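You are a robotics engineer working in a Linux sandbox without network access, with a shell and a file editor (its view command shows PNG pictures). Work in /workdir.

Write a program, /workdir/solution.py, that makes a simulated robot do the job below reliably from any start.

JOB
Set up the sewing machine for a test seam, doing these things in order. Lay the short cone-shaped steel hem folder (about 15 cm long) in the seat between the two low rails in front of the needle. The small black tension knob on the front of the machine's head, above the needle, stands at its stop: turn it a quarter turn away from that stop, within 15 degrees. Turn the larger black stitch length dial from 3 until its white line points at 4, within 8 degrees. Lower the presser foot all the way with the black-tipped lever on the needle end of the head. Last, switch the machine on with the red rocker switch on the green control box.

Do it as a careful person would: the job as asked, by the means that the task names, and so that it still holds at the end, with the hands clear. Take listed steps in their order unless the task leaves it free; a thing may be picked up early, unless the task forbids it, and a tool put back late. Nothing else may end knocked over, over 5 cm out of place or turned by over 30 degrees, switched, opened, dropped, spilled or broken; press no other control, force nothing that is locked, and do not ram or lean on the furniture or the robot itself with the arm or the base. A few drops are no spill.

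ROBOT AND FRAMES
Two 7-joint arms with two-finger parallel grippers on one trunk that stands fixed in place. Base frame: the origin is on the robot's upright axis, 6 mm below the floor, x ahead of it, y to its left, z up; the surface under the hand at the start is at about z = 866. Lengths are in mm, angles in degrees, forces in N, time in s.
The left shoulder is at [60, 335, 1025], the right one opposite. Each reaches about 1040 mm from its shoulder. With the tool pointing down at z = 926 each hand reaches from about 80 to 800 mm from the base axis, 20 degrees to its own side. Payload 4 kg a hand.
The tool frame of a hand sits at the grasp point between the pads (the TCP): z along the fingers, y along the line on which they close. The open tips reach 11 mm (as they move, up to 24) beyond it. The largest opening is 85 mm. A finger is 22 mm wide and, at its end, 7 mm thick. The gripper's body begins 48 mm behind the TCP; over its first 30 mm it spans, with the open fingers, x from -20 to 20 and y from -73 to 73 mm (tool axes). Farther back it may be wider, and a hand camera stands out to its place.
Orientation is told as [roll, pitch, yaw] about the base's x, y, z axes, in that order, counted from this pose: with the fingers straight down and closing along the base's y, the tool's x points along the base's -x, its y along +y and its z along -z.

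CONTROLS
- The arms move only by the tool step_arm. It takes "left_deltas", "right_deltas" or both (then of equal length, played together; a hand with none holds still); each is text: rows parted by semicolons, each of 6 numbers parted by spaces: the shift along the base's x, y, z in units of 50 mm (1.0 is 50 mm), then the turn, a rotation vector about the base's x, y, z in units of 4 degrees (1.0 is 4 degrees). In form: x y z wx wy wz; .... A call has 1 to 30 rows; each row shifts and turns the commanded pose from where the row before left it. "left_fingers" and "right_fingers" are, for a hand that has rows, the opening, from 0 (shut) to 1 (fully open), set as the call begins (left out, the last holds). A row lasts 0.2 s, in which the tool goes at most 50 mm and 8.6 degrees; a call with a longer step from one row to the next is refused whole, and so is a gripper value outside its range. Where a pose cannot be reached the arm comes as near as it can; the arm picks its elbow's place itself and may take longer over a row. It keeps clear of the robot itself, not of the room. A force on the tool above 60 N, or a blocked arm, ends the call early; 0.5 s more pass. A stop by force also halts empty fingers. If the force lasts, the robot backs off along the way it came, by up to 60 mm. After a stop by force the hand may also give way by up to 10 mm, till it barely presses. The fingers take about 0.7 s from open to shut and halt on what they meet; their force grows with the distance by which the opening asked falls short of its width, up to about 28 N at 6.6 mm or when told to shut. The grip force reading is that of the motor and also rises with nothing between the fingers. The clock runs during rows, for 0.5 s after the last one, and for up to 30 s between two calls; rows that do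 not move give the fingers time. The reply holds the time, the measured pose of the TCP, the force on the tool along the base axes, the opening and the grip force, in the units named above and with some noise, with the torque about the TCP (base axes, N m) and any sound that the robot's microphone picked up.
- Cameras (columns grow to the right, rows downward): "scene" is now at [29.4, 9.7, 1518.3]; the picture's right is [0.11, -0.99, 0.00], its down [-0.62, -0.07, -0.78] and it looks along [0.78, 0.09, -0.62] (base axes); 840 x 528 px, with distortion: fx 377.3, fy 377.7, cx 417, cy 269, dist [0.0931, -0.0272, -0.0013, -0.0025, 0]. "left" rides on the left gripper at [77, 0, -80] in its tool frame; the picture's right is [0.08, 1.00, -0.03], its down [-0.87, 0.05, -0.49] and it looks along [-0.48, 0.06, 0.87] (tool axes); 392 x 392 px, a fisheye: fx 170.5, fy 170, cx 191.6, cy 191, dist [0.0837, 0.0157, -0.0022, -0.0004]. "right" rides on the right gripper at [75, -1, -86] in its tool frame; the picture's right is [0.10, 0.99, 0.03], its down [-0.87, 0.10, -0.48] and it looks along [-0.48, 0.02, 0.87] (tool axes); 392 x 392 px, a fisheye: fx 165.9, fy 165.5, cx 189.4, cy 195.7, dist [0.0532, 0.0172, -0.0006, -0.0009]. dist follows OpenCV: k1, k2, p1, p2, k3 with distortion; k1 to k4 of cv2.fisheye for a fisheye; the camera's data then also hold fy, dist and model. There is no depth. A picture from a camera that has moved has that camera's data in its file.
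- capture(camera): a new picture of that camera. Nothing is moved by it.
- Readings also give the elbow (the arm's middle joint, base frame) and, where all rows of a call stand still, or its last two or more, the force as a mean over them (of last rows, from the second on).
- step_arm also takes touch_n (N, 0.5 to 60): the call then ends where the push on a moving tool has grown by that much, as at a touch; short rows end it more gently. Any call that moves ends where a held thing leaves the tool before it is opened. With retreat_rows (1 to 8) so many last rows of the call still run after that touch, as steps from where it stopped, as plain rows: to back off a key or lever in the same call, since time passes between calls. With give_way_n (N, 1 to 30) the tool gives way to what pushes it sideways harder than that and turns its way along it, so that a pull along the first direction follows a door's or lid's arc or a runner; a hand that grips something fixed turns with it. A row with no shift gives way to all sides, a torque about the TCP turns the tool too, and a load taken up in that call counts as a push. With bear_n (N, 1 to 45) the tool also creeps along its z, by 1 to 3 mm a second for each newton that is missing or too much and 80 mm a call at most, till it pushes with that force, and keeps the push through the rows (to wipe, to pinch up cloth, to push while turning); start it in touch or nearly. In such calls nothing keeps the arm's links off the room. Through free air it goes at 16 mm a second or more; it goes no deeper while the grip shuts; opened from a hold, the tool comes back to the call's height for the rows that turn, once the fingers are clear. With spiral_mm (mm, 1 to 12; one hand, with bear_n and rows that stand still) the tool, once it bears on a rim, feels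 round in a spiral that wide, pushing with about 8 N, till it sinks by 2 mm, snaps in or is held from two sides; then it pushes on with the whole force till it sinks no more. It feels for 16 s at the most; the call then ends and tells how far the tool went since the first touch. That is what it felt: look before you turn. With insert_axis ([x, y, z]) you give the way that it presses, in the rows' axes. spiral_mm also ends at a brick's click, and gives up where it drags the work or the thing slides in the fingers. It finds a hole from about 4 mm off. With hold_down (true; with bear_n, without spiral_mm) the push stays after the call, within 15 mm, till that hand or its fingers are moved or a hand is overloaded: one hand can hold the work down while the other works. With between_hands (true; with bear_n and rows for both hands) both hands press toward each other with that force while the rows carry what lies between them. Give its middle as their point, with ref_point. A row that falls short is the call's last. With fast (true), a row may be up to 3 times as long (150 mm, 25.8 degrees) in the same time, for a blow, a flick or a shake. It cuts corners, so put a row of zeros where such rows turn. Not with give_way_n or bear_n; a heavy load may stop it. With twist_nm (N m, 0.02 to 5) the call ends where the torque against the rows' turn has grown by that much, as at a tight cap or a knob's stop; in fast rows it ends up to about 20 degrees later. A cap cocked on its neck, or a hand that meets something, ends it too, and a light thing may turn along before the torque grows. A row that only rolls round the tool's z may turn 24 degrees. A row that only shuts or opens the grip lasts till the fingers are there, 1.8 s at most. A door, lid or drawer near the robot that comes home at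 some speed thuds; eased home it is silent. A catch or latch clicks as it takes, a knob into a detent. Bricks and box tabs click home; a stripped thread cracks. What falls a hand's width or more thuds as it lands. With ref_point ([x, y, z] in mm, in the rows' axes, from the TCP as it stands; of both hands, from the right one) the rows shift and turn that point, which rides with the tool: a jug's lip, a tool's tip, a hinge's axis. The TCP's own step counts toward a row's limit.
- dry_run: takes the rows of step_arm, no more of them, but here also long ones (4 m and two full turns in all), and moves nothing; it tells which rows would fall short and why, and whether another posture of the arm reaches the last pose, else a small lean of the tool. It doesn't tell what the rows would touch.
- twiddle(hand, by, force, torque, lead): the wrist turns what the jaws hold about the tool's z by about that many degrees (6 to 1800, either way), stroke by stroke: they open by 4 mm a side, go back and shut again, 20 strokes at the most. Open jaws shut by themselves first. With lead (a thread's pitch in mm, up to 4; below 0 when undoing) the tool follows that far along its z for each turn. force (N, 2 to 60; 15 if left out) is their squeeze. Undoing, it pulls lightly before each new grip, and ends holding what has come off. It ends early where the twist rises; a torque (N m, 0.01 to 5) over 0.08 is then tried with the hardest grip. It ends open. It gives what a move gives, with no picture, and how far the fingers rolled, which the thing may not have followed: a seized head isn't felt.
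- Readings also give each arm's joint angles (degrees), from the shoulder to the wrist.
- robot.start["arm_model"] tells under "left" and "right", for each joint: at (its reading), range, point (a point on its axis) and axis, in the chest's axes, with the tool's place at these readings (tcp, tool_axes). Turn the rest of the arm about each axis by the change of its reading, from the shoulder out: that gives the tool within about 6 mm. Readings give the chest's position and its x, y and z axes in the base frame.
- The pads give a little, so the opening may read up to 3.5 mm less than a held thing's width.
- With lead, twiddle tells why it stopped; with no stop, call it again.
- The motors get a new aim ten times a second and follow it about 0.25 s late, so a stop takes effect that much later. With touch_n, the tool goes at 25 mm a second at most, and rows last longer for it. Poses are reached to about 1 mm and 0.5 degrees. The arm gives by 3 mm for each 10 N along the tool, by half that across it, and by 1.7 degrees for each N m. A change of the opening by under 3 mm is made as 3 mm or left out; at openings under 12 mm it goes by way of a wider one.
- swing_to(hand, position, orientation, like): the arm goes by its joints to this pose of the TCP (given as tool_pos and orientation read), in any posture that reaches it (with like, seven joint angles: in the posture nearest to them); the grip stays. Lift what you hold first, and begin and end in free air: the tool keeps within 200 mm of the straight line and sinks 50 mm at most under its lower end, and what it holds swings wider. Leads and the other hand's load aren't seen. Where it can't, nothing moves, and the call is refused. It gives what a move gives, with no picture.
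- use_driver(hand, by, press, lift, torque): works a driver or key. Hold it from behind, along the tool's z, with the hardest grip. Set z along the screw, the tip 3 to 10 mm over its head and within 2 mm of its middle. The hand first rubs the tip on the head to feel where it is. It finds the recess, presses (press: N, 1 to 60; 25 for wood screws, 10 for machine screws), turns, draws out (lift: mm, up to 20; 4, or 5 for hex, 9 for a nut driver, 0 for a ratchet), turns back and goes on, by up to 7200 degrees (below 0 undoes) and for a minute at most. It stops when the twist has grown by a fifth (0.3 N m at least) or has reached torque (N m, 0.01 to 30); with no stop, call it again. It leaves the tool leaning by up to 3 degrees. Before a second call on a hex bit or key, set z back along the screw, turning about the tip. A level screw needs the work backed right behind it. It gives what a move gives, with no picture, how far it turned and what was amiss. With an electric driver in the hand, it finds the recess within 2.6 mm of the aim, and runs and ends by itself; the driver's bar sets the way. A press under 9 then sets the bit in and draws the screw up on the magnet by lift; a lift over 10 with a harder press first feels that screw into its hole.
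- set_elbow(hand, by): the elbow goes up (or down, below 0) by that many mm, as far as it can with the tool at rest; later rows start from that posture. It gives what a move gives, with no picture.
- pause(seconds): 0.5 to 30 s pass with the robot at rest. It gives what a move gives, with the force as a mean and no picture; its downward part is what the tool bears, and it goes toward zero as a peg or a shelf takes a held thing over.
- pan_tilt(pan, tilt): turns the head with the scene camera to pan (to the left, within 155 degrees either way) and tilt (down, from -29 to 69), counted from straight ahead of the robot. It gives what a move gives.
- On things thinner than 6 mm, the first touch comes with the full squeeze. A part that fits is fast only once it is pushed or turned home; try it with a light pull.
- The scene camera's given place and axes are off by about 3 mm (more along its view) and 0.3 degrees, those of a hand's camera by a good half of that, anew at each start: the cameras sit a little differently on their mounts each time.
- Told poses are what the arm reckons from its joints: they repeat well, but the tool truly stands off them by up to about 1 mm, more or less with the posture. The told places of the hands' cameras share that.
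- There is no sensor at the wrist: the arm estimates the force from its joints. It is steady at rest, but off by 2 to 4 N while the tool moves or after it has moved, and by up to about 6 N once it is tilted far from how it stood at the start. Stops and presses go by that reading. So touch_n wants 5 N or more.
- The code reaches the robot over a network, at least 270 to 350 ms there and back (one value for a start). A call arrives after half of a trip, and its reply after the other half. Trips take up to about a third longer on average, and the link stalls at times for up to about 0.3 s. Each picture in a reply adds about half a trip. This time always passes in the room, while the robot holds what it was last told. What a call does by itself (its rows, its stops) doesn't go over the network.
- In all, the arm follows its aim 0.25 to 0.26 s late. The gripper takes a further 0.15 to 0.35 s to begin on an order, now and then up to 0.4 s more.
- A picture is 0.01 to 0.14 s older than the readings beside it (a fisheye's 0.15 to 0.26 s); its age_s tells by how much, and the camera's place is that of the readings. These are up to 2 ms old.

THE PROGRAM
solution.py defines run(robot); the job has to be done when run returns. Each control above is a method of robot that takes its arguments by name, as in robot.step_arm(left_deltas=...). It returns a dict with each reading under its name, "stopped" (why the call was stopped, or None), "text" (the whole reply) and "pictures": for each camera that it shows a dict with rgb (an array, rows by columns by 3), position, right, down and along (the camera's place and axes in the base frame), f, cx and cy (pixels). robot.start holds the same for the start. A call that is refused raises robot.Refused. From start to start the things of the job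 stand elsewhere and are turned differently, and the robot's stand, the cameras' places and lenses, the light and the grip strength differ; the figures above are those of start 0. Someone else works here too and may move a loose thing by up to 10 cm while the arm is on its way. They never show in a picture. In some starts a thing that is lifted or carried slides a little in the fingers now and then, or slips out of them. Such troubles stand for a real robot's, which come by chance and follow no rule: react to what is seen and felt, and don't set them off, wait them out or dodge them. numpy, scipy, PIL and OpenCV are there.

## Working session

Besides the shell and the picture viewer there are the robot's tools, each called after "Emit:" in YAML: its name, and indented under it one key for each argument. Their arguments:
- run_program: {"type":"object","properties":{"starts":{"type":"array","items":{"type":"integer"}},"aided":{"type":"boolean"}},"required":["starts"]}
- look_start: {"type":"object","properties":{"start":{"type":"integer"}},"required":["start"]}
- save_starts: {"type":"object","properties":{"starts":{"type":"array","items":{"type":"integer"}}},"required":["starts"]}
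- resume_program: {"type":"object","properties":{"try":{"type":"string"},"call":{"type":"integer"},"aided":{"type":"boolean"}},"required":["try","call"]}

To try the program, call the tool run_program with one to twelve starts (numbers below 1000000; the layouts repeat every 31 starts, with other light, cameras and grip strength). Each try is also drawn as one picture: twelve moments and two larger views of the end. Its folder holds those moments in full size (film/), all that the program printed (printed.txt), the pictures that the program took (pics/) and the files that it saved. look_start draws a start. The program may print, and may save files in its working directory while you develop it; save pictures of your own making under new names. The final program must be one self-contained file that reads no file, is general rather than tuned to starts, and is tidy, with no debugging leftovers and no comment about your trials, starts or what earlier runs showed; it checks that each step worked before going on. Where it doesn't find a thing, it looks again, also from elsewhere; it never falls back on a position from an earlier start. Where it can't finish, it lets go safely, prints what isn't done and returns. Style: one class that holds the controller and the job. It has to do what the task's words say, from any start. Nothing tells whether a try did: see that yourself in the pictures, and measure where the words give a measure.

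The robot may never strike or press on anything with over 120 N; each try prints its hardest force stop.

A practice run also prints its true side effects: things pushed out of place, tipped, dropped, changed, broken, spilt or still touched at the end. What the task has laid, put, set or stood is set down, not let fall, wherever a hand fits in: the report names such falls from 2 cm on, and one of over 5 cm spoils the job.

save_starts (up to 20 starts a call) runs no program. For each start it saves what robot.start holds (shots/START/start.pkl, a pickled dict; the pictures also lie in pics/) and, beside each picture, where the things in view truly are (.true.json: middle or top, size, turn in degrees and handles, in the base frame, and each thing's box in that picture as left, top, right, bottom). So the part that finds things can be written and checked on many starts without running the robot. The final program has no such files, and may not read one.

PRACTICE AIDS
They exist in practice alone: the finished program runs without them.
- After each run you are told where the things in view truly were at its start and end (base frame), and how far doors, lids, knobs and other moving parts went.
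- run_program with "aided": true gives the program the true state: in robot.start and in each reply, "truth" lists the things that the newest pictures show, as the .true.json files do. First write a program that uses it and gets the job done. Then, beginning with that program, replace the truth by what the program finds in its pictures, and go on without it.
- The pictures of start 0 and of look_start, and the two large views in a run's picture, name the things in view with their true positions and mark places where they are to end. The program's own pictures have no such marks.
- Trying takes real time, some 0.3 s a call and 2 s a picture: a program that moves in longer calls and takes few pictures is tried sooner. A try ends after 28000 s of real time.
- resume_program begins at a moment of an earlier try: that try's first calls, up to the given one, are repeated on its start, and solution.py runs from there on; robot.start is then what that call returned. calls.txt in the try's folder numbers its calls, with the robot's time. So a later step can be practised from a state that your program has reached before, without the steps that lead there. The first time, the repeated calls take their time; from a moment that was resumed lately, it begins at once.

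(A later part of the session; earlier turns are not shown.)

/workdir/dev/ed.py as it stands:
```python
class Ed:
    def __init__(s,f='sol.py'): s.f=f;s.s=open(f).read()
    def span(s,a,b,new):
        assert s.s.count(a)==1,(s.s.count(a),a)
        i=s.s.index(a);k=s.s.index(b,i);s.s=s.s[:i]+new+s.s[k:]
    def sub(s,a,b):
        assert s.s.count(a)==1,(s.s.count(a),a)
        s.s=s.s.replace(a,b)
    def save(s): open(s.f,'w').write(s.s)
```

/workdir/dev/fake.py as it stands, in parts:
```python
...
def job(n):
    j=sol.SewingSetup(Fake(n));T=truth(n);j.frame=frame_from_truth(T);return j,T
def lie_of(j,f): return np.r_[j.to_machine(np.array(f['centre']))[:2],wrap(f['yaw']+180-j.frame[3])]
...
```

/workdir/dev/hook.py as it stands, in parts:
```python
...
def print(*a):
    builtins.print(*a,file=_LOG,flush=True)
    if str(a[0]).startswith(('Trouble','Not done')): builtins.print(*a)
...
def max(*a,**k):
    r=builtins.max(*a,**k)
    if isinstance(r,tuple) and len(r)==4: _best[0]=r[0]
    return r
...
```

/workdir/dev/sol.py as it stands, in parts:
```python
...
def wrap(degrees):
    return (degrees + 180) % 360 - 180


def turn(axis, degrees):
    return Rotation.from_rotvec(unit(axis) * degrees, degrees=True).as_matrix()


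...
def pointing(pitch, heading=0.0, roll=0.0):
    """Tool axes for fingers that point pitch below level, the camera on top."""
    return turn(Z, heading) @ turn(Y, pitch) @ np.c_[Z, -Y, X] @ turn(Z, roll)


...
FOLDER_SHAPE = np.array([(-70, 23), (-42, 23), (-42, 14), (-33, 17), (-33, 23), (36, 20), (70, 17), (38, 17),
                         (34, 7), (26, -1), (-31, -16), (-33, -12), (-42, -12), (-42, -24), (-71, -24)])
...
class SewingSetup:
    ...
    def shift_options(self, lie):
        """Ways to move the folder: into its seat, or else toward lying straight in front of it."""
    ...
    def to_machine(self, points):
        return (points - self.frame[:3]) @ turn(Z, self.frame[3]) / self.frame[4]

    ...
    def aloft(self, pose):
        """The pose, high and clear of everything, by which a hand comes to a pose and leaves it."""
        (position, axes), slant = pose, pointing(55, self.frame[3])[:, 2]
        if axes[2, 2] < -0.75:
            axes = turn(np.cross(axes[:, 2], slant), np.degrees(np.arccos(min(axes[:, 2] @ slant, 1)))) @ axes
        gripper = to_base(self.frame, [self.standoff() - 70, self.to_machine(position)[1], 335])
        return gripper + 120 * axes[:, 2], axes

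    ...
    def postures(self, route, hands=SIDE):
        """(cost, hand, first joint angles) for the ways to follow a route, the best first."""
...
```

```bash
cd /workdir && cp dev/sol.py solution.py && grep -v "^ALIGN" runs/027_start1001/log.txt | sed 's/ q \[.*ez[0-9]*//' | cut -c1-230 | sed -n '8,110p'
```

```text
  t35 l search_folder/head_views/withdraw/move [-212.    12.3  254.7] F2 w 85.2  
  t40 l search_folder/head_views/park/swing [-522.9  290.4  352.1] F1 w 85.2  
SPOT 4 scene 0.92 [-130. -146. -132.] true [-130.8 -141.  -137.2] 0 4.2s
  t51 l shift_folder/engage/engage/swing [-230.5 -117.4  236.1] F1 w 85.2  
PLAN shift_folder (([[ 1. , 0. , 0. ], [-0. , -1. , 0.2], [ 0. , -0.2, -1. ]]), ([-230.3, 0. , 0. ]))
  t53 l shift_folder/move [-125.3 -117.5  102.1] F2 w 85.2  
SPOT 5 left 0.93 [-132. -142. -136.] true [-130.9 -140.8 -137.2] 0 0.9s
  t56 l shift_folder/move [-125.3 -112.5  101.3] F1 w 85.2  
SPOT 6 left 0.92 [-132. -142. -135.] true [-130.9 -140.8 -137.2] 0 0.9s
  t59 l shift_folder/pick_folder/move [-114.  -124.8   52.5] F1 w 56.5  
  t61 l shift_folder/pick_folder/move [-114.2 -123.6   32.6] F1 w 56.5  
  t64 l shift_folder/pick_folder/shift [-113.9 -124.    25.3] F2 w 56.5 STOP stopped in row 9 (left hand): the force on the tool changed by as much as was asked; the commanded pose now li 
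  t65 l shift_folder/pick_folder/shift [-113.7 -124.3   29.6] F1 w 56.5  
  t67 l shift_folder/pick_folder/grip [-111.6 -124.8   38.1] F7 w 16.0  
  t70 l shift_folder/release_folder/grip [-111.3 -124.9   38.1] F1 w 48.5  
  t72 l shift_folder/release_folder/shift [-114.5 -124.7   54.3] F2 w 48.5  
  t74 l shift_folder/move [-122.6 -116.3  108.2] F1 w 85.2  
SPOT 7 left 0.87 [-132. -200. -138.] true [-132.1 -198.1 -141.3] 0 0.9s
  t77 l shift_folder/engage/engage/withdraw/move [-231.2 -115.9  237. ] F1 w 85.2  
  t79 l shift_folder/engage/engage/swing [-231.3 -172.3  236.3] F2 w 85.2  
PLAN shift_folder (([[ 1. , 0. , 0. ], [-0. , -1. , 0.2], [ 0. , -0.2, -1. ]]), ([-230.6, 0. , 0. ]))
  t81 l shift_folder/move [-124.1 -171.1  101.9] F2 w 85.2  
SPOT 8 left 0.92 [-132. -198. -140.] true [-132.  -198.  -141.3] 0 0.9s
  t84 l shift_folder/pick_folder/move [-113.1 -182.1   51.2] F1 w 56.5  
  t86 l shift_folder/pick_folder/move [-112.2 -182.3   33.6] F1 w 56.5  
  t89 l shift_folder/pick_folder/shift [-112.2 -182.5   25.1] F1 w 56.5 STOP stopped in row 11 (left hand): the force on the tool changed by as much as was asked; the commanded pose now l 
  t90 l shift_folder/pick_folder/shift [-111.9 -182.7   29.6] F2 w 56.5  
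  t93 l shift_folder/pick_folder/grip [-110.1 -183.3   38.4] F6 w 15.5  
  t96 l shift_folder/release_folder/grip [-110.  -183.4   38.4] F3 w 48.5  
  t98 l shift_folder/release_folder/shift [-112.3 -182.5   54.3] F2 w 48.5  
  t99 l shift_folder/move [-119.3 -173.7  108. ] F2 w 85.2  
SPOT 9 left 0.94 [-122. -212. -156.] true [-121.  -210.  -157.3] 0 0.8s
  t103 l shift_folder/engage/engage/withdraw/move [-231.1 -174.   236.2] F1 w 85.2  
  t105 l shift_folder/engage/engage/swing [-231.2 -187.7  236.4] F1 w 85.2  
PLAN shift_folder (([[ 1. , 0. , 0. ], [-0. , -1. , 0.2], [ 0. , -0.2, -1. ]]), ([-230.2, 0. , 0. ]))
  t108 l shift_folder/move [-105.9 -188.4  102.2] F3 w 85.2  
SPOT 10 left 0.93 [-122. -212. -156.] true [-120.8 -209.9 -157.2] 0 0.9s
  t111 l shift_folder/pick_folder/move [ -99.1 -201.7   51.9] F2 w 56.5  
  t113 l shift_folder/pick_folder/move [ -98.9 -202.7   33.2] F2 w 56.5  
  t116 l shift_folder/pick_folder/shift [ -99.4 -202.5   25. ] F1 w 56.5 STOP stopped in row 10 (left hand): the force on the tool changed by as much as was asked; the commanded pose now l 
  t117 l shift_folder/pick_folder/shift [ -99.1 -202.8   29.3] F1 w 56.5  
  t120 l shift_folder/pick_folder/grip [ -97.5 -204.    39.4] F8 w 14.8  
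  t123 l shift_folder/release_folder/grip [ -97.4 -204.    39.2] F1 w 47.5  
  t125 l shift_folder/release_folder/shift [ -99.1 -202.4   54. ] F1 w 47.5  
  t126 l shift_folder/move [-103.9 -192.6  108.1] F0 w 85.2  
SPOT 11 left 0.82 None true [-111.3 -271.   158.7] 0 0.9s
  t130 l search_folder/head_views/withdraw/move [-230.  -191.5  236.8] F2 w 85.2  
  t136 l search_folder/head_views/park/swing [-521.9  290.9  351.3] F3 w 85.2  
SPOT 12 scene 0.84 None true [-111.3 -271.   158.7] 0 4.1s
SPOT 13 scene 0.85 [-110. -272.  156.] true [-111.3 -271.   158.7] 0 4.2s
  t154 l shift_folder/engage/engage/swing [-230.  -264.   236.6] F1 w 85.2  
PLAN shift_folder (([[-0.8, 0. , -0.6], [ 0. , 1. , 0. ], [ 0.6, 0. , -0.8]]), ([-229.4, 0. , 78. ]))
  t156 l shift_folder/move [-140.1 -265.8   83. ] F1 w 85.2  
SPOT 14 left 0.92 [-114. -272.  159.] true [-111.5 -270.7  158.7] 0 0.9s
  t159 l shift_folder/move [-142.8 -265.4   81.9] F1 w 85.2  
SPOT 15 left 0.91 [-114. -272.  159.] true [-111.5 -270.5  158.7] 0 0.9s
  t162 l shift_folder/pick_folder/move [ -98.  -282.6   48.3] F2 w 56.5  
  t164 l shift_folder/pick_folder/move [ -98.6 -283.5   30. ] F3 w 56.5  
  t168 l shift_folder/pick_folder/shift [ -98.3 -282.9   21.4] F2 w 56.5 STOP stopped in row 12 (left hand): the force on the tool changed by as much as was asked; the commanded pose now l 
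  t169 l shift_folder/pick_folder/shift [ -98.6 -282.9   24.9] F2 w 56.5  
  t171 l shift_folder/pick_folder/grip [ -98.7 -282.9   25.2] F3 w 38.0  
  t173 l shift_folder/pick_folder/shift [ -98.9 -283.9   62.8] F2 w 38.0  
  t178 l shift_folder/carry_folder/move [-238.1  -17.5   62.2] F3 w 38.0  
  t179 l shift_folder/release_folder/grip [-238.1  -17.7   62.2] F2 w 38.0  
  t185 l shift_folder/release_folder/shift [-238.   -17.5   25.1] F2 w 38.0 STOP stopped in row 22 (left hand): the force on the tool changed by as much as was asked; the commanded pose now l 
  t187 l shift_folder/release_folder/grip [-237.9  -17.5   25.2] F2 w 48.8  
  t188 l shift_folder/release_folder/shift [-238.7  -17.3   50.3] F3 w 48.8  
  t190 l shift_folder/move [-231.4   17.7   92.9] F3 w 85.2  
SPOT 16 left 0.92 [-231.4   -2.    78. ] true [-229.1   -2.7   75.7] 0 0.9s
  t194 l shift_folder/engage/engage/withdraw/move [-228.9   17.   235.5] F2 w 85.2  
  t203 l shift_folder/engage/engage/swing [-230.   -25.6  236.5] F2 w 85.2  
PLAN shift_folder (([[ 1., 0., 0.], [ 0., -1., 0.], [ 0., 0., -1.]]), ([-228.3, 0. , 0. ]))
  t205 l shift_folder/move [-240.8  -25.3   98. ] F1 w 85.2  
SPOT 17 left 0.92 [-229.4   -4.    76. ] true [-229.1   -2.7   75.7] 0 0.9s
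  t209 l shift_folder/pick_folder/move [-240.7  -27.2   47.5] F1 w 56.5  
  t211 l shift_folder/pick_folder/move [-240.1  -27.3   27.5] F0 w 56.5  
  t214 l shift_folder/pick_folder/shift [-239.5  -27.5   18.3] F1 w 56.5 STOP stopped in row 10 (left hand): the force on the tool changed by as much as was asked; the commanded pose now l 
  t215 l shift_folder/pick_folder/shift [-239.5  -27.4   22.9] F2 w 56.5  
  t217 l shift_folder/pick_folder/grip [-239.6  -27.4   22.9] F2 w 38.8  
  t219 l shift_folder/pick_folder/shift [-239.8  -27.5   59.6] F1 w 38.8  
  t223 l shift_folder/carry_folder/move [-253.1    4.6   61.6] F1 w 38.8  
  t225 l shift_folder/release_folder/grip [-253.3    5.5   61. ] F1 w 38.8  
  t230 l shift_folder/release_folder/shift [-253.1    5.8   22.8] F1 w 38.8 STOP stopped in row 23 (left hand): the force on the tool changed by as much as was asked; the commanded pose now l 
  t232 l shift_folder/release_folder/grip [-253.     5.7   22.9] F1 w 48.8  
  t234 l shift_folder/release_folder/shift [-253.4    5.5   48.1] F2 w 48.8  
  t236 l shift_folder/move [-253.5    5.6  103.1] F2 w 84.8  
SPOT 18 left 0.94 [-226.3    2.     1. ] true [-227.7    2.2   -0.3] 0 1.0s
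  t239 l shift_folder/engage/engage/withdraw/move [-229.8    5.   236.8] F2 w 84.8  
  t241 l shift_folder/engage/engage/swing [-229.8    5.3  237.1] F1 w 84.8  
PLAN shift_folder (([[ 0.8, 0. , 0.6], [ 0. , -1. , 0. ], [ 0.6, 0. , -0.8]]), ([-45. , 7.6, 0. ]))
  t244 l shift_folder/move [-298.3    5.7   85.6] F1 w 84.8  
SPOT 19 left 0.95 [-228.3    2.     0. ] true [-227.7    2.2   -0.3] 0 1.0s
  t247 l shift_folder/pick_folder/move [-256.5    8.    49.7] F2 w 56.0  
  t249 l shift_folder/pick_folder/move [-258.4    6.4   30.6] F1 w 56.0  
  t252 l shift_folder/pick_folder/shift [-258.8    6.3   21. ] F3 w 56.0 STOP stopped in row 10 (left hand): the force on the tool changed by as much as was asked; the commanded pose now l 
  t253 l shift_folder/pick_folder/shift [-258.5    6.6   25. ] F2 w 56.0  
  t255 l shift_folder/pick_folder/grip [-258.5    6.4   25.4] F2 w 38.8  
  t257 l shift_folder/pick_folder/shift [-258.9    6.4   62.2] F2 w 38.8  
  t260 l shift_folder/carry_folder/move [-73.8  12.8  63.5] F2 w 38.8  
  t262 l shift_folder/release_folder/grip [-74.   12.6  63.7] F1 w 38.8  
  t267 l shift_folder/release_folder/shift [-73.8  11.4  27.5] F3 w 38.8 STOP stopped in row 22 (left hand): the force on the tool changed by as much as was asked; the commanded pose now l 
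  t269 l shift_folder/release_folder/grip [-74.2  12.3  26.9] F1 w 48.8  
  t270 l shift_folder/release_folder/shift [-73.9  13.1  52.4] F2 w 48.8  
```

```bash
cd /workdir && python3 - <<'EOF'
import glob,re,numpy as np,collections
st=collections.defaultdict(list)
for f in sorted(glob.glob('runs/*/log.txt')):
    hold=None;L=open(f).read().splitlines()
    for i,l in enumerate(L):
        if l.startswith('PLAN shift_folder'):
            v=[float(x) for x in re.findall(r'-?\d+\.\d*',l)]
            hold=(round(abs(v[2]),1),round(abs(v[5]),1),np.sign(v[0]),np.sign(v[2])) if len(v)>=9 else None
        m=re.search(r'pick_folder/grip .* w ([\d.]+)',l)
        if m and hold: st[hold].append((f.split('/')[1],float(m.group(1))))
for k,v in sorted(st.items()): print(k,len(v),[x for x in v if not 33<x[1]<44.5], sorted(set(x[0] for x in v))[:6] if k[1] else '')
print()
# lies as first seen, and what the mover did
for f in sorted(glob.glob('runs/*/log.txt')):
    T=[]
    for l in open(f):
        if 'pick_folder' in l: break
        m=re.search(r'^SPOT.*true \[([^\]]*)\]',l)
        if m: T.append(np.array(m.group(1).split(),float))
    if T and np.abs(T[-1]-T[0]).max()>12: print(f,T[0],T[-1])
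EOF
cat dev/fake.py
```

```text
(0.0, 0.0, np.float64(-1.0), np.float64(0.0)) 2 [] 
(0.0, 0.0, np.float64(1.0), np.float64(0.0)) 18 [('015_start113', 0.0), ('015_start122', 0.0)] 
(0.0, 0.2, np.float64(1.0), np.float64(0.0)) 3 [('027_start1001', 16.0), ('027_start1001', 15.5), ('027_start1001', 14.8)] ['027_start1001']
(0.6, 0.0, np.float64(-1.0), np.float64(-1.0)) 1 [] 
(0.6, 0.0, np.float64(1.0), np.float64(1.0)) 21 [('025_start120', 0.0)] 
(0.8, 0.6, np.float64(1.0), np.float64(-1.0)) 109 [('009_start19', 0.0), ('009_start7', 45.1), ('009_start7', 44.5), ('009_start7', 44.5), ('009_start7', 44.5), ('009_start7', 44.5), ('009_start7', 44.5), ('009_start7', 44.5), ('012_start7', 56.3), ('012_start7', 0.0), ('012_start7', 46.4), ('012_start7', 56.0)] ['009_start19', '009_start30', '009_start5', '009_start7', '011_start33', '011_start34']
(1.0, 0.0, np.float64(0.0), np.float64(-1.0)) 17 [('013_start87', 0.0)] 

from common import *
import importlib,sol
from sol import *
class Fake:
    class Refused(Exception): pass
    def __init__(s,n): s.start=start(n)
def job(n):
    j=sol.SewingSetup(Fake(n));T=truth(n);j.frame=frame_from_truth(T);return j,T
def lie_of(j,f): return np.r_[j.to_machine(np.array(f['centre']))[:2],wrap(f['yaw']+180-j.frame[3])]
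if __name__=='__main__':
    j,T=job(0);print(j.arms)
    for n in range(40):
        j,T=job(n)
        g=lambda k: lie_of(j,T[k]).round() if k in T else None
        print(n,'robot',j.to_machine(np.zeros(3))[:2].round(),'hd %.0f s %.2f'%(j.frame[3],j.frame[4]),'folder',g('short hem folder'),'drv',g('flat screwdriver'),'oil',j.to_machine(np.array(T['oil bottle']['centre']))[:2].round() if 'oil bottle' in T else None)
    print(T['folder seat'])
```

```bash
cd /workdir && for r in 015_start113 015_start122 025_start120 013_start87 009_start19; do echo $r; grep "^SPOT\|pick_folder/grip" runs/$r/log.txt | sed 's/ q \[.*//' | grep -B1 -A2 " w 0.0" | cut -c1-120; done; cd dev; python3 fake.py | sed -n 2,32p | cut -c1-170
```

```text
015_start113
SPOT 5 left 0.94 [-318.  -24. -163.] true [-319.5  -24.6 -162.7] 0 0.9s
  t72 l shift_folder/pick_folder/grip [-292.9  -21.6   22.4] F1 w 0.0
SPOT 6 left 0.90 [-344. -112. -160.] true [-345.2 -107.6 -163.7] 0 0.9s
SPOT 7 left 0.95 [-344. -108. -163.] true [-345.2 -107.6 -163.7] 0 0.9s
015_start122
SPOT 5 right 0.91 [-312. -164.  -54.] true [-314.5 -164.3  -54.8] 0 0.9s
  t65 r shift_folder/pick_folder/grip [-322.  -141.2   26.7] F2 w 0.0
SPOT 6 right 0.96 [-274. -220.  -48.] true [-274.7 -220.9  -48.8] 0 0.9s
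SPOT 7 right 0.90 [-272. -220.  -48.] true [-274.7 -220.9  -48.8] 0 0.9s
025_start120
SPOT 8 left 0.95 [-200.    0.   -1.] true [-200.1   -0.3   -0.8] 0 0.8s
  t109 l shift_folder/pick_folder/grip [-229.4    5.5   23.7] F5 w 0.0
SPOT 9 left 0.75 None true [-215.2   74.1   -3.8] 0 0.8s
SPOT 10 scene 0.92 [-214.   74.   -4.] true [-215.2   74.1   -3.8] 0 4.0s
013_start87
SPOT 6 left 0.91 [-268.  -82.   87.] true None None 0.8s
  t68 l shift_folder/pick_folder/grip [-274.2 -107.1   21.2] F1 w 0.0
SPOT 7 left 0.93 [-342. -108.   88.] true None None 0.8s
SPOT 8 left 0.94 [-340. -108.   85.] true None None 0.8s
009_start19
SPOT 9 left [-60.   -2.4   2. ] true [-60.5  -2.    4. ] 0 1.2s
  t144 l shift_folder/pick_folder/grip [-90.   -3.2  40.4] F7 w 0.0
SPOT 10 left [-62.   -2.4  -5. ] true [-63.9  -2.9  -3.9] 0 1.2s
SPOT 11 left [-62.   -2.4  -4. ] true [-64.   -3.   -3.9] 0 1.3s
       [-0., -1., -0.],
       [ 0., -0.,  1.]]), 'range': array([[-175.,  175.],
       [-126.,  126.],
       [-175.,  175.],
       [   2.,  145.],
       [-175.,  175.],
       [-117.,  117.],
       [-175.,  175.]])}, 'right': {'shoulder': array([  60.3, -335.4, 1024.8]), 'lengths': array([420.8, 314.5, 309.5]), 'signs': array([ 1.,  1., -1.,  1., -1.,  1., -1
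       [-0., -1., -0.],
       [ 0., -0.,  1.]]), 'range': array([[-175.,  175.],
       [-126.,  126.],
       [-175.,  175.],
       [   2.,  145.],
       [-175.,  175.],
       [-117.,  117.],
       [-175.,  175.]])}}
0 robot [-834. -107.] hd 7 s 1.00 folder [-343.  -61.  164.] drv [-277. -306.   52.] oil [-193. -455.]
1 robot [-924.  -21.] hd -48 s 1.06 folder [-406. -100.  179.] drv [-273. -222.   77.] oil None
2 robot [-777.  -75.] hd 2 s 1.06 folder [-183.  -57. -124.] drv [-217. -260.  150.] oil None
3 robot [-800. -123.] hd 3 s 1.06 folder [-391.  -79.  134.] drv [-251. -324.   90.] oil None
4 robot [-732. -205.] hd -0 s 0.99 folder [-168.  -49.  117.] drv [-154. -278.  109.] oil [-189. -454.]
5 robot [-765. -163.] hd -2 s 1.00 folder [-393. -153.  -26.] drv [-224. -299.  117.] oil None
6 robot [-751.  -69.] hd 6 s 0.98 folder [-337.  -27.  125.] drv [-304. -318.  104.] oil None
7 robot [-807. -321.] hd -6 s 1.00 folder [-291.  -69.   26.] drv [-203. -304.   55.] oil None
8 robot [-786. -156.] hd -5 s 1.00 folder [-283.  -74.  150.] drv [-278. -288.   54.] oil [-248. -445.]
9 robot [-829. -179.] hd 5 s 1.00 folder [-132. -142. -137.] drv [-159. -325.  116.] oil None
10 robot [-746. -204.] hd -3 s 0.99 folder [-210.  -31.  122.] drv [-219. -306.  142.] oil [-275.  160.]
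11 robot [-826.  -93.] hd 6 s 0.98 folder [-153.  -66.   57.] drv [-291. -228.  104.] oil None
12 robot [-729. -209.] hd 6 s 1.07 folder [-199.  -42. -174.] drv [-276. -324.  105.] oil [-190. -469.]
13 robot [-640.  208.] hd 0 s 1.00 folder [-271. -152.   12.] drv [-141. -225.   55.] oil [-182. -418.]
14 robot [-816. -209.] hd -5 s 0.97 folder [-329.  -69.  131.] drv [-187. -279.   97.] oil None
```

```bash
cd /workdir/dev && nproc && python3 - <<'EOF'
from ed import Ed
e=Ed()
e.sub('''        for (drawback, heading), pitch, facing, lean in itertools.product(
                turns, (90, 70, 50), (0, 180), (0, 12, -12)):
''','''        for (drawback, heading), pitch, facing in itertools.product(turns, (90, 70, 50), (0, 180)):
''')
e.sub('''                ways.append((drawback + ((90 - pitch) / 20) ** 2 + abs(lean) / 4,
                             turn(X, lean) @ pointing(pitch, facing), goal))
''','''                ways.append((drawback + ((90 - pitch) / 20) ** 2, pointing(pitch, facing), goal))
''')
e.sub('''        return position + (height + 26 * abs(axes[2, 1])) * Z, axes''','''        return position + height * Z, axes''')
e.save()
EOF
cat > cover.py <<'EOF'
from fake import *
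import sys,multiprocessing as mp
def best(j,options):
    plans=[(d+c,c,ch,h,q) for d,ch,r in options for c,h,q in j.postures([j.aloft(r[0])]+r)]
    if not plans: return None
    p=min(plans,key=lambda p:p[0]);j.hand=p[3];return p
def chain(j,lie):
    out=[]
    for k in range(6):
        p=best(j,j.shift_options(lie))
        if p is None: return out+['FAIL']
        hold,goal=p[2]
        out.append('%s%.1f p%d f%d >%d'%(p[3][0],p[1],round(np.degrees(np.arcsin(-hold[2,2]))),np.sign(hold[0,0]),goal[2]))
        lie=goal.copy();lie[2]=wrap(lie[2])
        if goal is sol.SEAT: return out
    return out+['LOOP']
def one(n):
    rng=np.random.default_rng(n);j,T=job(n);l0=lie_of(j,T['short hem folder']);res=[]
    for k in range(int(sys.argv[1])):
        while True:
            a=rng.uniform(0,6.283);lie=l0+(k>0)*np.r_[rng.uniform(50,100)*np.array([np.cos(a),np.sin(a)]),rng.uniform(-10,10)]
            P=FOLDER_SHAPE@turn(Z,lie[2])[:2,:2].T+lie[:2]
            if P[:,0].max()<-45 and not ((P[:,0]>-116)&(abs(P[:,1]-7.6)<43)).any() or k==0: break
        lie[2]=wrap(lie[2]);j.hand='left';res.append((n,k,lie.round(),chain(j,lie)))
    return res
if __name__=='__main__':
    R=[r for rs in mp.Pool().map(one,range(31)) for r in rs]
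    import collections
    print(collections.Counter(r[3][-1] if r[3][-1] in('FAIL','LOOP') else len(r[3]) for r in R))
    for r in R:
        if r[3][-1] in('FAIL','LOOP') or r[1]==0: print(*r)
EOF
time OMP_NUM_THREADS=1 python3 cover.py 16
```

```text
2/workdir/dev/cover.py:13: RuntimeWarning: invalid value encountered in arcsin
  out.append('%s%.1f p%d f%d >%d'%(p[3][0],p[1],round(np.degrees(np.arcsin(-hold[2,2]))),np.sign(hold[0,0]),goal[2]))
/workdir/dev/cover.py:13: RuntimeWarning: invalid value encountered in arcsin
  out.append('%s%.1f p%d f%d >%d'%(p[3][0],p[1],round(np.degrees(np.arcsin(-hold[2,2]))),np.sign(hold[0,0]),goal[2]))
multiprocessing.pool.RemoteTraceback: 
"""
Traceback (most recent call last):
  File "/workdir/dev/cover.py", line 24, in one
    lie[2]=wrap(lie[2]);j.hand='left';res.append((n,k,lie.round(),chain(j,lie)))
                                                                  ~~~~~^^^^^^^
  File "/workdir/dev/cover.py", line 13, in chain
    out.append('%s%.1f p%d f%d >%d'%(p[3][0],p[1],round(np.degrees(np.arcsin(-hold[2,2]))),np.sign(hold[0,0]),goal[2]))
                                                  ~~~~~^^^^^^^^^^^^^^^^^^^^^^^^^^^^^^^^^^^
ValueError: cannot convert float NaN to integer
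"""

The above exception was the direct cause of the following exception:

Traceback (most recent call last):
  File "/workdir/dev/cover.py", line 27, in <module>
    R=[r for rs in mp.Pool().map(one,range(31)) for r in rs]
                   ~~~~~~~~~~~~~^^^^^^^^^^^^^^^
ValueError: cannot convert float NaN to integer

real	0m0.713s
user	0m0.885s
sys	0m0.072s
```

```bash
cd /workdir/dev && sed -i 's/np.arcsin(-hold\[2,2\])/np.arcsin(min(1,-hold[2,2]))/' cover.py && time OMP_NUM_THREADS=1 python3 cover.py 16
```

```text
Counter({2: 418, 1: 65, 3: 13})
0 0 [-343.  -61.  164.] ['l1.0 p90 f-1 >0', 'l1.1 p55 f1 >0']
1 0 [-406. -100.  179.] ['r2.1 p90 f-1 >360', 'r4.2 p55 f1 >0']
2 0 [-183.  -57. -124.] ['l1.7 p90 f1 >0', 'l0.6 p55 f1 >0']
3 0 [-391.  -79.  134.] ['l1.2 p90 f-1 >0', 'l0.7 p55 f1 >0']
4 0 [-168.  -49.  117.] ['l1.3 p90 f-1 >0', 'l4.0 p55 f1 >0']
5 0 [-393. -153.  -26.] ['r3.0 p55 f1 >0']
6 0 [-337.  -27.  125.] ['l0.9 p90 f-1 >0', 'l1.2 p55 f1 >0']
7 0 [-291.  -69.   26.] ['l1.3 p55 f1 >0']
8 0 [-283.  -74.  150.] ['l1.2 p90 f-1 >0', 'l0.9 p55 f1 >0']
9 0 [-132. -142. -137.] ['l3.4 p90 f1 >0', 'l1.7 p55 f1 >0']
10 0 [-210.  -31.  122.] ['l1.2 p90 f-1 >0', 'l2.5 p55 f1 >0']
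11 0 [-153.  -66.   57.] ['l0.8 p90 f1 >0', 'l1.4 p55 f1 >0']
12 0 [-199.  -42. -174.] ['l1.5 p90 f1 >0', 'l2.1 p55 f1 >0']
13 0 [-271. -152.   12.] ['r2.5 p90 f1 >0', 'l3.5 p55 f1 >0']
14 0 [-329.  -69.  131.] ['l1.3 p90 f-1 >0', 'l1.4 p55 f1 >0']
15 0 [-371. -120.  101.] ['l1.3 p90 f-1 >0', 'l0.6 p55 f1 >0']
16 0 [-349. -156.  -97.] ['l0.5 p90 f1 >0', 'l0.7 p55 f1 >0']
17 0 [-398.  -65.  168.] ['l2.3 p90 f-1 >0', 'r5.1 p55 f1 >0']
18 0 [-385.  -43.   94.] ['l0.7 p90 f1 >0', 'l0.9 p55 f1 >0']
19 0 [-224.  -50.  -35.] ['l0.5 p90 f1 >0', 'l0.9 p55 f1 >0']
20 0 [-321.  -25. -163.] ['l0.9 p90 f1 >0', 'l0.6 p55 f1 >0']
21 0 [-398.  -18.  101.] ['l1.2 p90 f-1 >0', 'l1.1 p55 f1 >0']
22 0 [-304. -126. -162.] ['r3.2 p90 f-1 >0', 'l1.4 p55 f1 >0']
23 0 [-268.  -49.  143.] ['l1.0 p90 f-1 >0', 'l0.9 p55 f1 >0']
24 0 [-217.  -32. -150.] ['l0.7 p90 f1 >0', 'r2.1 p55 f1 >0']
25 0 [-267.  -88.   87.] ['l1.8 p90 f1 >0', 'l0.7 p55 f1 >0']
26 0 [-114. -100.  -18.] ['l0.5 p55 f1 >0']
27 0 [-406.  -55. -148.] ['l0.6 p90 f1 >0', 'l0.6 p55 f1 >0']
28 0 [-384. -138.  -36.] ['r1.5 p90 f1 >0', 'r0.7 p55 f1 >0']
29 0 [-313. -165.  -55.] ['r1.3 p90 f1 >0', 'l1.5 p55 f1 >0']
30 0 [-340.  -87.   -2.] ['l1.4 p55 f1 >0']
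real	0m20.305s
user	0m39.270s
sys	0m0.081s
```

```bash
cd /workdir/dev && (OMP_NUM_THREADS=1 python3 plantest.py 1 rand > o1.txt 2>&1 & OMP_NUM_THREADS=1 python3 plantest.py 2 rand > o2.txt 2>&1; wait); cat o1.txt o2.txt | cut -c1-220; cat > cover2.py <<'EOF'
from cover import *
def one(n):
    j,T=job(n);txt=['layout %d robot %s'%(n,j.to_machine(np.zeros(3))[:2].round())]
    for x in (-75,-95,-120,-150,-190):
        row=[]
        for y in range(200,-341,-45):
            ok=tot=0
            for h in range(-180,180,30):
                lie=np.array([x,y,h],float);P=FOLDER_SHAPE@turn(Z,h)[:2,:2].T+lie[:2]
                if P[:,0].max()>-42: continue
                tot+=1;j.hand='left';ok+=best(j,j.shift_options(lie)) is not None
            row.append('%d/%-2d'%(tot-ok,tot))
        txt.append('%5d  '%x+' '.join(row))
    return '\n'.join(txt)
if __name__=='__main__':
    print('fails/headings; y =',list(range(200,-341,-45)))
    for t in mp.Pool().map(one,[9,1,13,7]): print(t)
EOF
OMP_NUM_THREADS=1 python3 cover2.py
```

```text
22 [-969.   62.] [-238.  -87.  105.] r1.3/0 [l1.9 z0.6,0.0 f-1 >52] [l0.9 z0.0,0.0 f1 >0] [l0.8 z0.7,0.0 f1 >0] l0.8/[0 0] r1.4/[0 0] l1.3/30 r2.0/45 0s
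26 [-923. -228.] [-158. -115.  -97.] l1.1/0 FAIL l1.9/[ 0 10] l0.7/[0 0] l1.6/30 r1.2/52 0s
fails/headings; y = [200, 155, 110, 65, 20, -25, -70, -115, -160, -205, -250, -295, -340]
layout 9 robot [-829. -179.]
  -75  0/3  0/3  0/3  1/3  2/3  1/3  1/3  2/3  3/3  3/3  3/3  3/3  3/3 
  -95  0/5  0/5  0/5  0/5  0/5  1/5  0/5  0/5  0/5  1/5  2/5  3/5  3/5 
 -120  0/12 0/12 0/12 0/12 0/12 0/12 0/12 0/12 0/12 0/12 1/12 3/12 4/12
 -150  0/12 0/12 0/12 0/12 0/12 0/12 0/12 0/12 0/12 0/12 0/12 0/12 2/12
 -190  0/12 0/12 0/12 0/12 0/12 0/12 0/12 0/12 0/12 0/12 0/12 0/12 0/12
layout 1 robot [-924.  -21.]
  -75  1/3  1/3  2/3  2/3  2/3  1/3  1/3  0/3  1/3  2/3  3/3  3/3  3/3 
  -95  1/5  1/5  1/5  0/5  0/5  0/5  0/5  0/5  0/5  1/5  2/5  3/5  3/5 
 -120  2/12 1/12 0/12 0/12 0/12 0/12 0/12 0/12 0/12 0/12 0/12 1/12 4/12
 -150  0/12 0/12 0/12 0/12 0/12 0/12 0/12 0/12 0/12 0/12 0/12 0/12 1/12
 -190  0/12 0/12 0/12 0/12 0/12 0/12 0/12 0/12 0/12 0/12 0/12 0/12 0/12
layout 13 robot [-640.  208.]
  -75  0/3  0/3  0/3  1/3  2/3  1/3  0/3  0/3  3/3  3/3  3/3  3/3  3/3 
  -95  0/5  0/5  0/5  0/5  0/5  1/5  0/5  0/5  0/5  1/5  2/5  3/5  3/5 
 -120  0/12 0/12 0/12 0/12 0/12 0/12 0/12 0/12 0/12 0/12 1/12 3/12 4/12
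 -150  0/12 0/12 0/12 0/12 0/12 0/12 0/12 0/12 0/12 0/12 0/12 0/12 2/12
 -190  0/12 0/12 0/12 0/12 0/12 0/12 0/12 0/12 0/12 0/12 0/12 0/12 0/12
layout 7 robot [-807. -321.]
  -75  1/3  2/3  2/3  2/3  2/3  2/3  1/3  2/3  3/3  3/3  3/3  3/3  3/3 
  -95  0/5  0/5  1/5  1/5  1/5  1/5  0/5  0/5  0/5  1/5  2/5  3/5  3/5 
 -120  0/12 0/12 0/12 0/12 0/12 0/12 0/12 0/12 0/12 0/12 1/12 3/12 4/12
 -150  0/12 0/12 0/12 0/12 0/12 0/12 0/12 0/12 0/12 0/12 0/12 0/12 2/12
 -190  0/12 0/12 0/12 0/12 0/12 0/12 0/12 0/12 0/12 0/12 0/12 0/12 0/12
```

```bash
cd /workdir && cp dev/sol.py solution.py && cp dev/sol.py dev/final_3.py && python3 -m py_compile solution.py && md5sum solution.py && diff dev/final_2.py solution.py; python3 -c "
print([(s,s%31) for s in [1249]+[1240+32*k for k in range(12,23)]])"
```

```text
8fbac2a27dbac89b9473a55a200bacc7  solution.py
495c495
<         return position + (height + 26 * abs(axes[2, 1])) * Z, axes
---
>         return position + height * Z, axes
507,508c507
<         for (drawback, heading), pitch, facing, lean in itertools.product(
<                 turns, (90, 70, 50), (0, 180), (0, 12, -12)):
---
>         for (drawback, heading), pitch, facing in itertools.product(turns, (90, 70, 50), (0, 180)):
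511,512c510
<                 ways.append((drawback + ((90 - pitch) / 20) ** 2 + abs(lean) / 4,
<                              turn(X, lean) @ pointing(pitch, facing), goal))
---
>                 ways.append((drawback + ((90 - pitch) / 20) ** 2, pointing(pitch, facing), goal))
[(1249, 9), (1624, 12), (1656, 13), (1688, 14), (1720, 15), (1752, 16), (1784, 17), (1816, 18), (1848, 19), (1880, 20), (1912, 21), (1944, 22)]
```

Emit:
run_program:
  starts: [1249,1624,1656,1688,1720,1752,1784,1816,1848,1880,1912,1944]

```text
start 1249: the program ran to its end; ended at 309 s after 133 calls; force stops 0; side effects: none; picture: runs/028_start1249/film.png
truly, at the start (base frame, mm): short hem folder middle [692.0, 101.0, 876.0], turned 48.0 degrees; folder seat top [765.0, 258.0, 869.0], turned -85.0 degrees; thread tension knob middle [803.0, 253.0, 981.0], turned to 0.0 degrees (shut 0.0, open 180.0); stitch length dial middle [814.0, 17.0, 991.0], turned to 40.0 degrees (shut 0.0, open 120.0); presser foot lever middle [830.0, 328.0, 1014.0], turned to 59.2 degrees (shut 0.0, open 60.0); power switch middle [799.0, -120.0, 913.0], turned to -12.0 degrees (shut -12.0, open 12.0); flat screwdriver middle [682.0, -84.0, 882.0], turned -59.0 degrees
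truly, at the end (base frame, mm): short hem folder middle [762.0, 256.0, 878.0], turned -177.0 degrees; folder seat top [765.0, 258.0, 869.0], turned -85.0 degrees; thread tension knob middle [803.0, 253.0, 981.0], turned to 89.6 degrees (shut 0.0, open 180.0); stitch length dial middle [814.0, 17.0, 991.0], turned to 79.9 degrees (shut 0.0, open 120.0); presser foot lever middle [826.0, 328.0, 964.0], turned to -0.0 degrees (shut 0.0, open 60.0); power switch middle [800.0, -120.0, 913.0], turned to 12.0 degrees (shut -12.0, open 12.0); flat screwdriver middle [682.0, -84.0, 882.0], turned -59.0 degrees; sew button middle [805.0, -177.0, 914.0], slid to -0.0 (shut 0.0, open 5.0); handwheel middle [891.0, -85.0, 1047.0], turned to 0.0 degrees (shut 0.0, open 360.0); reverse lever middle [800.0, 31.0, 933.0], turned to -0.0 degrees (shut 0.0, open 22.0); bobbin winder lever middle [874.0, 58.0, 1106.0], turned to 36.0 degrees (shut 36.0, open -14.0); lid middle [911.0, -232.0, 993.0], turned -88.0 degrees; empty bobbin middle [828.0, -258.0, 872.0], turned -119.0 degrees; cut tape length middle [690.0, -366.0, 868.0], its own corners [[710.0, -237.0, 868.0], [648.0, -242.0, 868.0], [671.0, -496.0, 868.0], [733.0, -490.0, 868.0]], 100% lying open; oil bottle middle [911.0, -232.0, 932.0], turned -88.0 degrees; control box cable middle [889.0, -83.0, 872.0]
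truly, parts that move: thread tension knob turns from 0 (shut) to 180 (open) degrees: 0 at the start, 0 to 89.6 on the way, 89.6 at the end; stitch length dial turns from 0 (shut) to 120 (open) degrees: 40 at the start, 40 to 79.9 on the way, 79.9 at the end; presser foot lever turns from 0 (shut) to 60 (open) degrees: 59.2 at the start, -0 to 59.2 on the way, -0 at the end; power switch turns from -12 (shut) to 12 (open) degrees: -12 at the start, -12 to 12 on the way, 12 at the end; bobbin winder lever turns from 36 (shut) to -14 (open) degrees: 36 at the start, 36 to 36 on the way, 36 at the end; reverse lever turns from 0 (shut) to 22 (open) degrees: -0 at the start, -0 to -0 on the way, -0 at the end; presser foot slides from 0 (shut) to 14 (open) mm: 11.5 at the start, -0 to 11.5 on the way, -0 at the end; bobbin slide plate slides from 0 (shut) to 80 (open) mm: 0 at the start, 0 to 0 on the way, 0 at the end
The machine is set up.

start 1624: the program ran to its end; ended at 279 s after 129 calls; force stops 0; side effects: none; picture: runs/028_start1624/film.png
truly, at the start (base frame, mm): short hem folder middle [545.0, 238.0, 933.0], turned 12.0 degrees; folder seat top [703.0, 308.0, 925.0], turned -84.0 degrees; thread tension knob middle [743.0, 304.0, 1045.0], turned to 0.0 degrees (shut 0.0, open 180.0); stitch length dial middle [759.0, 51.0, 1055.0], turned to 40.0 degrees (shut 0.0, open 120.0); presser foot lever middle [771.0, 384.0, 1080.0], turned to 58.7 degrees (shut 0.0, open 60.0); power switch middle [745.0, -95.0, 972.0], turned to -12.0 degrees (shut -12.0, open 12.0); flat screwdriver middle [495.0, -71.0, 939.0], turned -69.0 degrees; lid middle [603.0, -214.0, 1058.0], turned -84.0 degrees; oil bottle middle [603.0, -216.0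, 993.0], turned -84.0 degrees; reverse lever middle [744.0, 66.0, 994.0], turned to -0.0 degrees (shut 0.0, open 22.0)
truly, at the end (base frame, mm): short hem folder middle [701.0, 308.0, 935.0], turned -175.0 degrees; folder seat top [703.0, 308.0, 925.0], turned -84.0 degrees; thread tension knob middle [743.0, 304.0, 1045.0], turned to 89.8 degrees (shut 0.0, open 180.0); stitch length dial middle [759.0, 51.0, 1055.0], turned to 80.6 degrees (shut 0.0, open 120.0); presser foot lever middle [767.0, 383.0, 1027.0], turned to -0.0 degrees (shut 0.0, open 60.0); power switch middle [746.0, -95.0, 972.0], turned to 12.0 degrees (shut -12.0, open 12.0); lid middle [603.0, -214.0, 1058.0], turned -84.0 degrees; oil bottle middle [603.0, -216.0, 993.0], turned -84.0 degrees; flat screwdriver middle [495.0, -71.0, 939.0], turned -69.0 degrees; sew button middle [752.0, -155.0, 973.0], slid to -0.0 (shut 0.0, open 5.0); handwheel middle [842.0, -56.0, 1115.0], turned to 0.0 degrees (shut 0.0, open 360.0); reverse lever middle [744.0, 66.0, 994.0], turned to -0.0 degrees (shut 0.0, open 22.0); bobbin winder lever middle [822.0, 97.0, 1178.0], turned to 36.0 degrees (shut 36.0, open -14.0); cut tape length middle [633.0, -359.0, 924.0], its own corners [[652.0, -220.0, 924.0], [586.0, -227.0, 924.0], [615.0, -497.0, 924.0], [680.0, -490.0, 924.0]], 100% lying open; control box cable middle [840.0, -54.0, 929.0]; empty bobbin middle [854.0, -283.0, 929.0], turned -75.0 degrees
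truly, parts that move: thread tension knob turns from 0 (shut) to 180 (open) degrees: 0 at the start, 0 to 89.8 on the way, 89.8 at the end; stitch length dial turns from 0 (shut) to 120 (open) degrees: 40 at the start, 40 to 80.6 on the way, 80.6 at the end; presser foot lever turns from 0 (shut) to 60 (open) degrees: 58.7 at the start, -0 to 58.7 on the way, -0 at the end; power switch turns from -12 (shut) to 12 (open) degrees: -12 at the start, -12 to 12 on the way, 12 at the end; reverse lever turns from 0 (shut) to 22 (open) degrees: -0 at the start, -0 to -0 on the way, -0 at the end; bobbin winder lever turns from 36 (shut) to -14 (open) degrees: 36 at the start, 36 to 36 on the way, 36 at the end; presser foot slides from 0 (shut) to 15 (open) mm: 12.2 at the start, -0 to 12.2 on the way, -0 at the end; bobbin slide plate slides from 0 (shut) to 86 (open) mm: 0 at the start, 0 to 0 on the way, 0 at the end
The machine is set up.

start 1656: the program ran to its end; ended at 311 s after 136 calls; force stops 0; side effects: none; picture: runs/028_start1656/film.png
truly, at the start (base frame, mm): short hem folder middle [370.0, -356.0, 874.0], turned -168.0 degrees; folder seat top [593.0, -196.0, 866.0], turned -90.0 degrees; thread tension knob middle [631.0, -204.0, 978.0], turned to 0.0 degrees (shut 0.0, open 180.0); stitch length dial middle [622.0, -439.0, 988.0], turned to 40.0 degrees (shut 0.0, open 120.0); presser foot lever middle [664.0, -132.0, 1012.0], turned to 60.0 degrees (shut 0.0, open 60.0); power switch middle [595.0, -573.0, 911.0], turned to -12.0 degrees (shut -12.0, open 12.0); lid middle [460.0, -621.0, 990.0], turned 8.0 degrees; oil bottle middle [460.0, -621.0, 929.0], turned 8.0 degrees; bobbin winder lever middle [684.0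, -403.0, 1102.0], turned to 36.0 degrees (shut 36.0, open -14.0); flat screwdriver middle [499.0, -428.0, 880.0], turned -125.0 degrees; reverse lever middle [609.0, -424.0, 930.0], turned to -0.0 degrees (shut 0.0, open 22.0); handwheel middle [689.0, -547.0, 1043.0], turned to 0.0 degrees (shut 0.0, open 360.0); canvas test swatch middle [534.0, 66.0, 866.0], its own corners [[434.0, 98.0, 865.0], [438.0, 31.0, 865.0], [632.0, 38.0, 866.0], [629.0, 103.0, 865.0]], 100% lying open; sew button middle [596.0, -630.0, 912.0], slid to -0.0 (shut 0.0, open 5.0); control box cable middle [687.0, -544.0, 870.0]; presser foot middle [697.0, -184.0, 913.0], slid to 11.6 (shut 0.0, open 14.0)
truly, at the end (base frame, mm): short hem folder middle [593.0, -195.0, 876.0], turned -179.0 degrees; folder seat top [593.0, -196.0, 866.0], turned -90.0 degrees; thread tension knob middle [631.0, -204.0, 978.0], turned to 89.4 degrees (shut 0.0, open 180.0); stitch length dial middle [622.0, -439.0, 988.0], turned to 77.5 degrees (shut 0.0, open 120.0); presser foot lever middle [660.0, -132.0, 961.0], turned to -0.0 degrees (shut 0.0, open 60.0); power switch middle [596.0, -573.0, 911.0], turned to 12.0 degrees (shut -12.0, open 12.0); lid middle [460.0, -621.0, 990.0], turned 8.0 degrees; oil bottle middle [460.0, -621.0, 929.0], turned 8.0 degrees; sew button middle [596.0, -630.0, 912.0], slid to -0.0 (shut 0.0, open 5.0); handwheel middle [689.0, -547.0, 1043.0], turned to 0.0 degrees (shut 0.0, open 360.0); flat screwdriver middle [499.0, -428.0, 880.0], turned -125.0 degrees; reverse lever middle [609.0, -424.0, 930.0], turned to -0.0 degrees (shut 0.0, open 22.0); bobbin winder lever middle [684.0, -403.0, 1102.0], turned to 36.0 degrees (shut 36.0, open -14.0); cut tape length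 middle [467.0, -807.0, 865.0], its own corners [[497.0, -681.0, 865.0], [435.0, -681.0, 865.0], [437.0, -934.0, 865.0], [498.0, -933.0, 865.0]], 100% lying open; control box cable middle [687.0, -544.0, 870.0]; empty bobbin middle [658.0, -793.0, 870.0], turned -43.0 degrees
truly, parts that move: thread tension knob turns from 0 (shut) to 180 (open) degrees: 0 at the start, 0 to 89.4 on the way, 89.4 at the end; stitch length dial turns from 0 (shut) to 120 (open) degrees: 40 at the start, 40 to 77.5 on the way, 77.5 at the end; presser foot lever turns from 0 (shut) to 60 (open) degrees: 60 at the start, -0 to 60 on the way, -0 at the end; power switch turns from -12 (shut) to 12 (open) degrees: -12 at the start, -12 to 12 on the way, 12 at the end; bobbin winder lever turns from 36 (shut) to -14 (open) degrees: 36 at the start, 36 to 36 on the way, 36 at the end; reverse lever turns from 0 (shut) to 22 (open) degrees: -0 at the start, -0 to -0 on the way, -0 at the end; handwheel turns from 0 (shut) to 360 (open) degrees: 0 at the start, 0 to 0 on the way, 0 at the end; sew button slides from 0 (shut) to 5 (open) mm: -0 at the start, -0 to -0 on the way, -0 at the end
The machine is set up.

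start 1688: the program ran to its end; ended at 282 s after 132 calls; force stops 0; side effects: none; picture: runs/028_start1688/film.png
truly, at the start (base frame, mm): short hem folder middle [482.0, 94.0, 850.0], turned -54.0 degrees; folder seat top [763.0, 144.0, 842.0], turned -95.0 degrees; thread tension knob middle [798.0, 133.0, 951.0], turned to 0.0 degrees (shut 0.0, open 180.0); stitch length dial middle [768.0, -94.0, 961.0], turned to 40.0 degrees (shut 0.0, open 120.0); presser foot lever middle [837.0, 200.0, 983.0], turned to 59.4 degrees (shut 0.0, open 60.0); power switch middle [730.0, -222.0, 885.0], turned to -12.0 degrees (shut -12.0, open 12.0); flat screwdriver middle [601.0, -121.0, 855.0], turned -88.0 degrees; sew button middle [726.0, -277.0, 886.0], slid to -0.0 (shut 0.0, open 5.0); reverse lever middle [758.0, -78.0, 905.0], turned to -0.0 degrees (shut 0.0, open 22.0); handwheel middle [823.0, -205.0, 1015.0], turned to 0.0 degrees (shut 0.0, open 360.0); cut tape length middle [584.0, -437.0, 841.0], its own corners [[625.0, -317.0, 841.0], [565.0, -312.0, 841.0], [544.0, -557.0, 841.0], [603.0, -562.0, 841.0]], 100% lying open; bobbin winder lever middle [832.0, -65.0, 1072.0], turned to 36.0 degrees (shut 36.0, open -14.0); empty bobbin middle [723.0, -371.0, 846.0], turned -97.0 degrees
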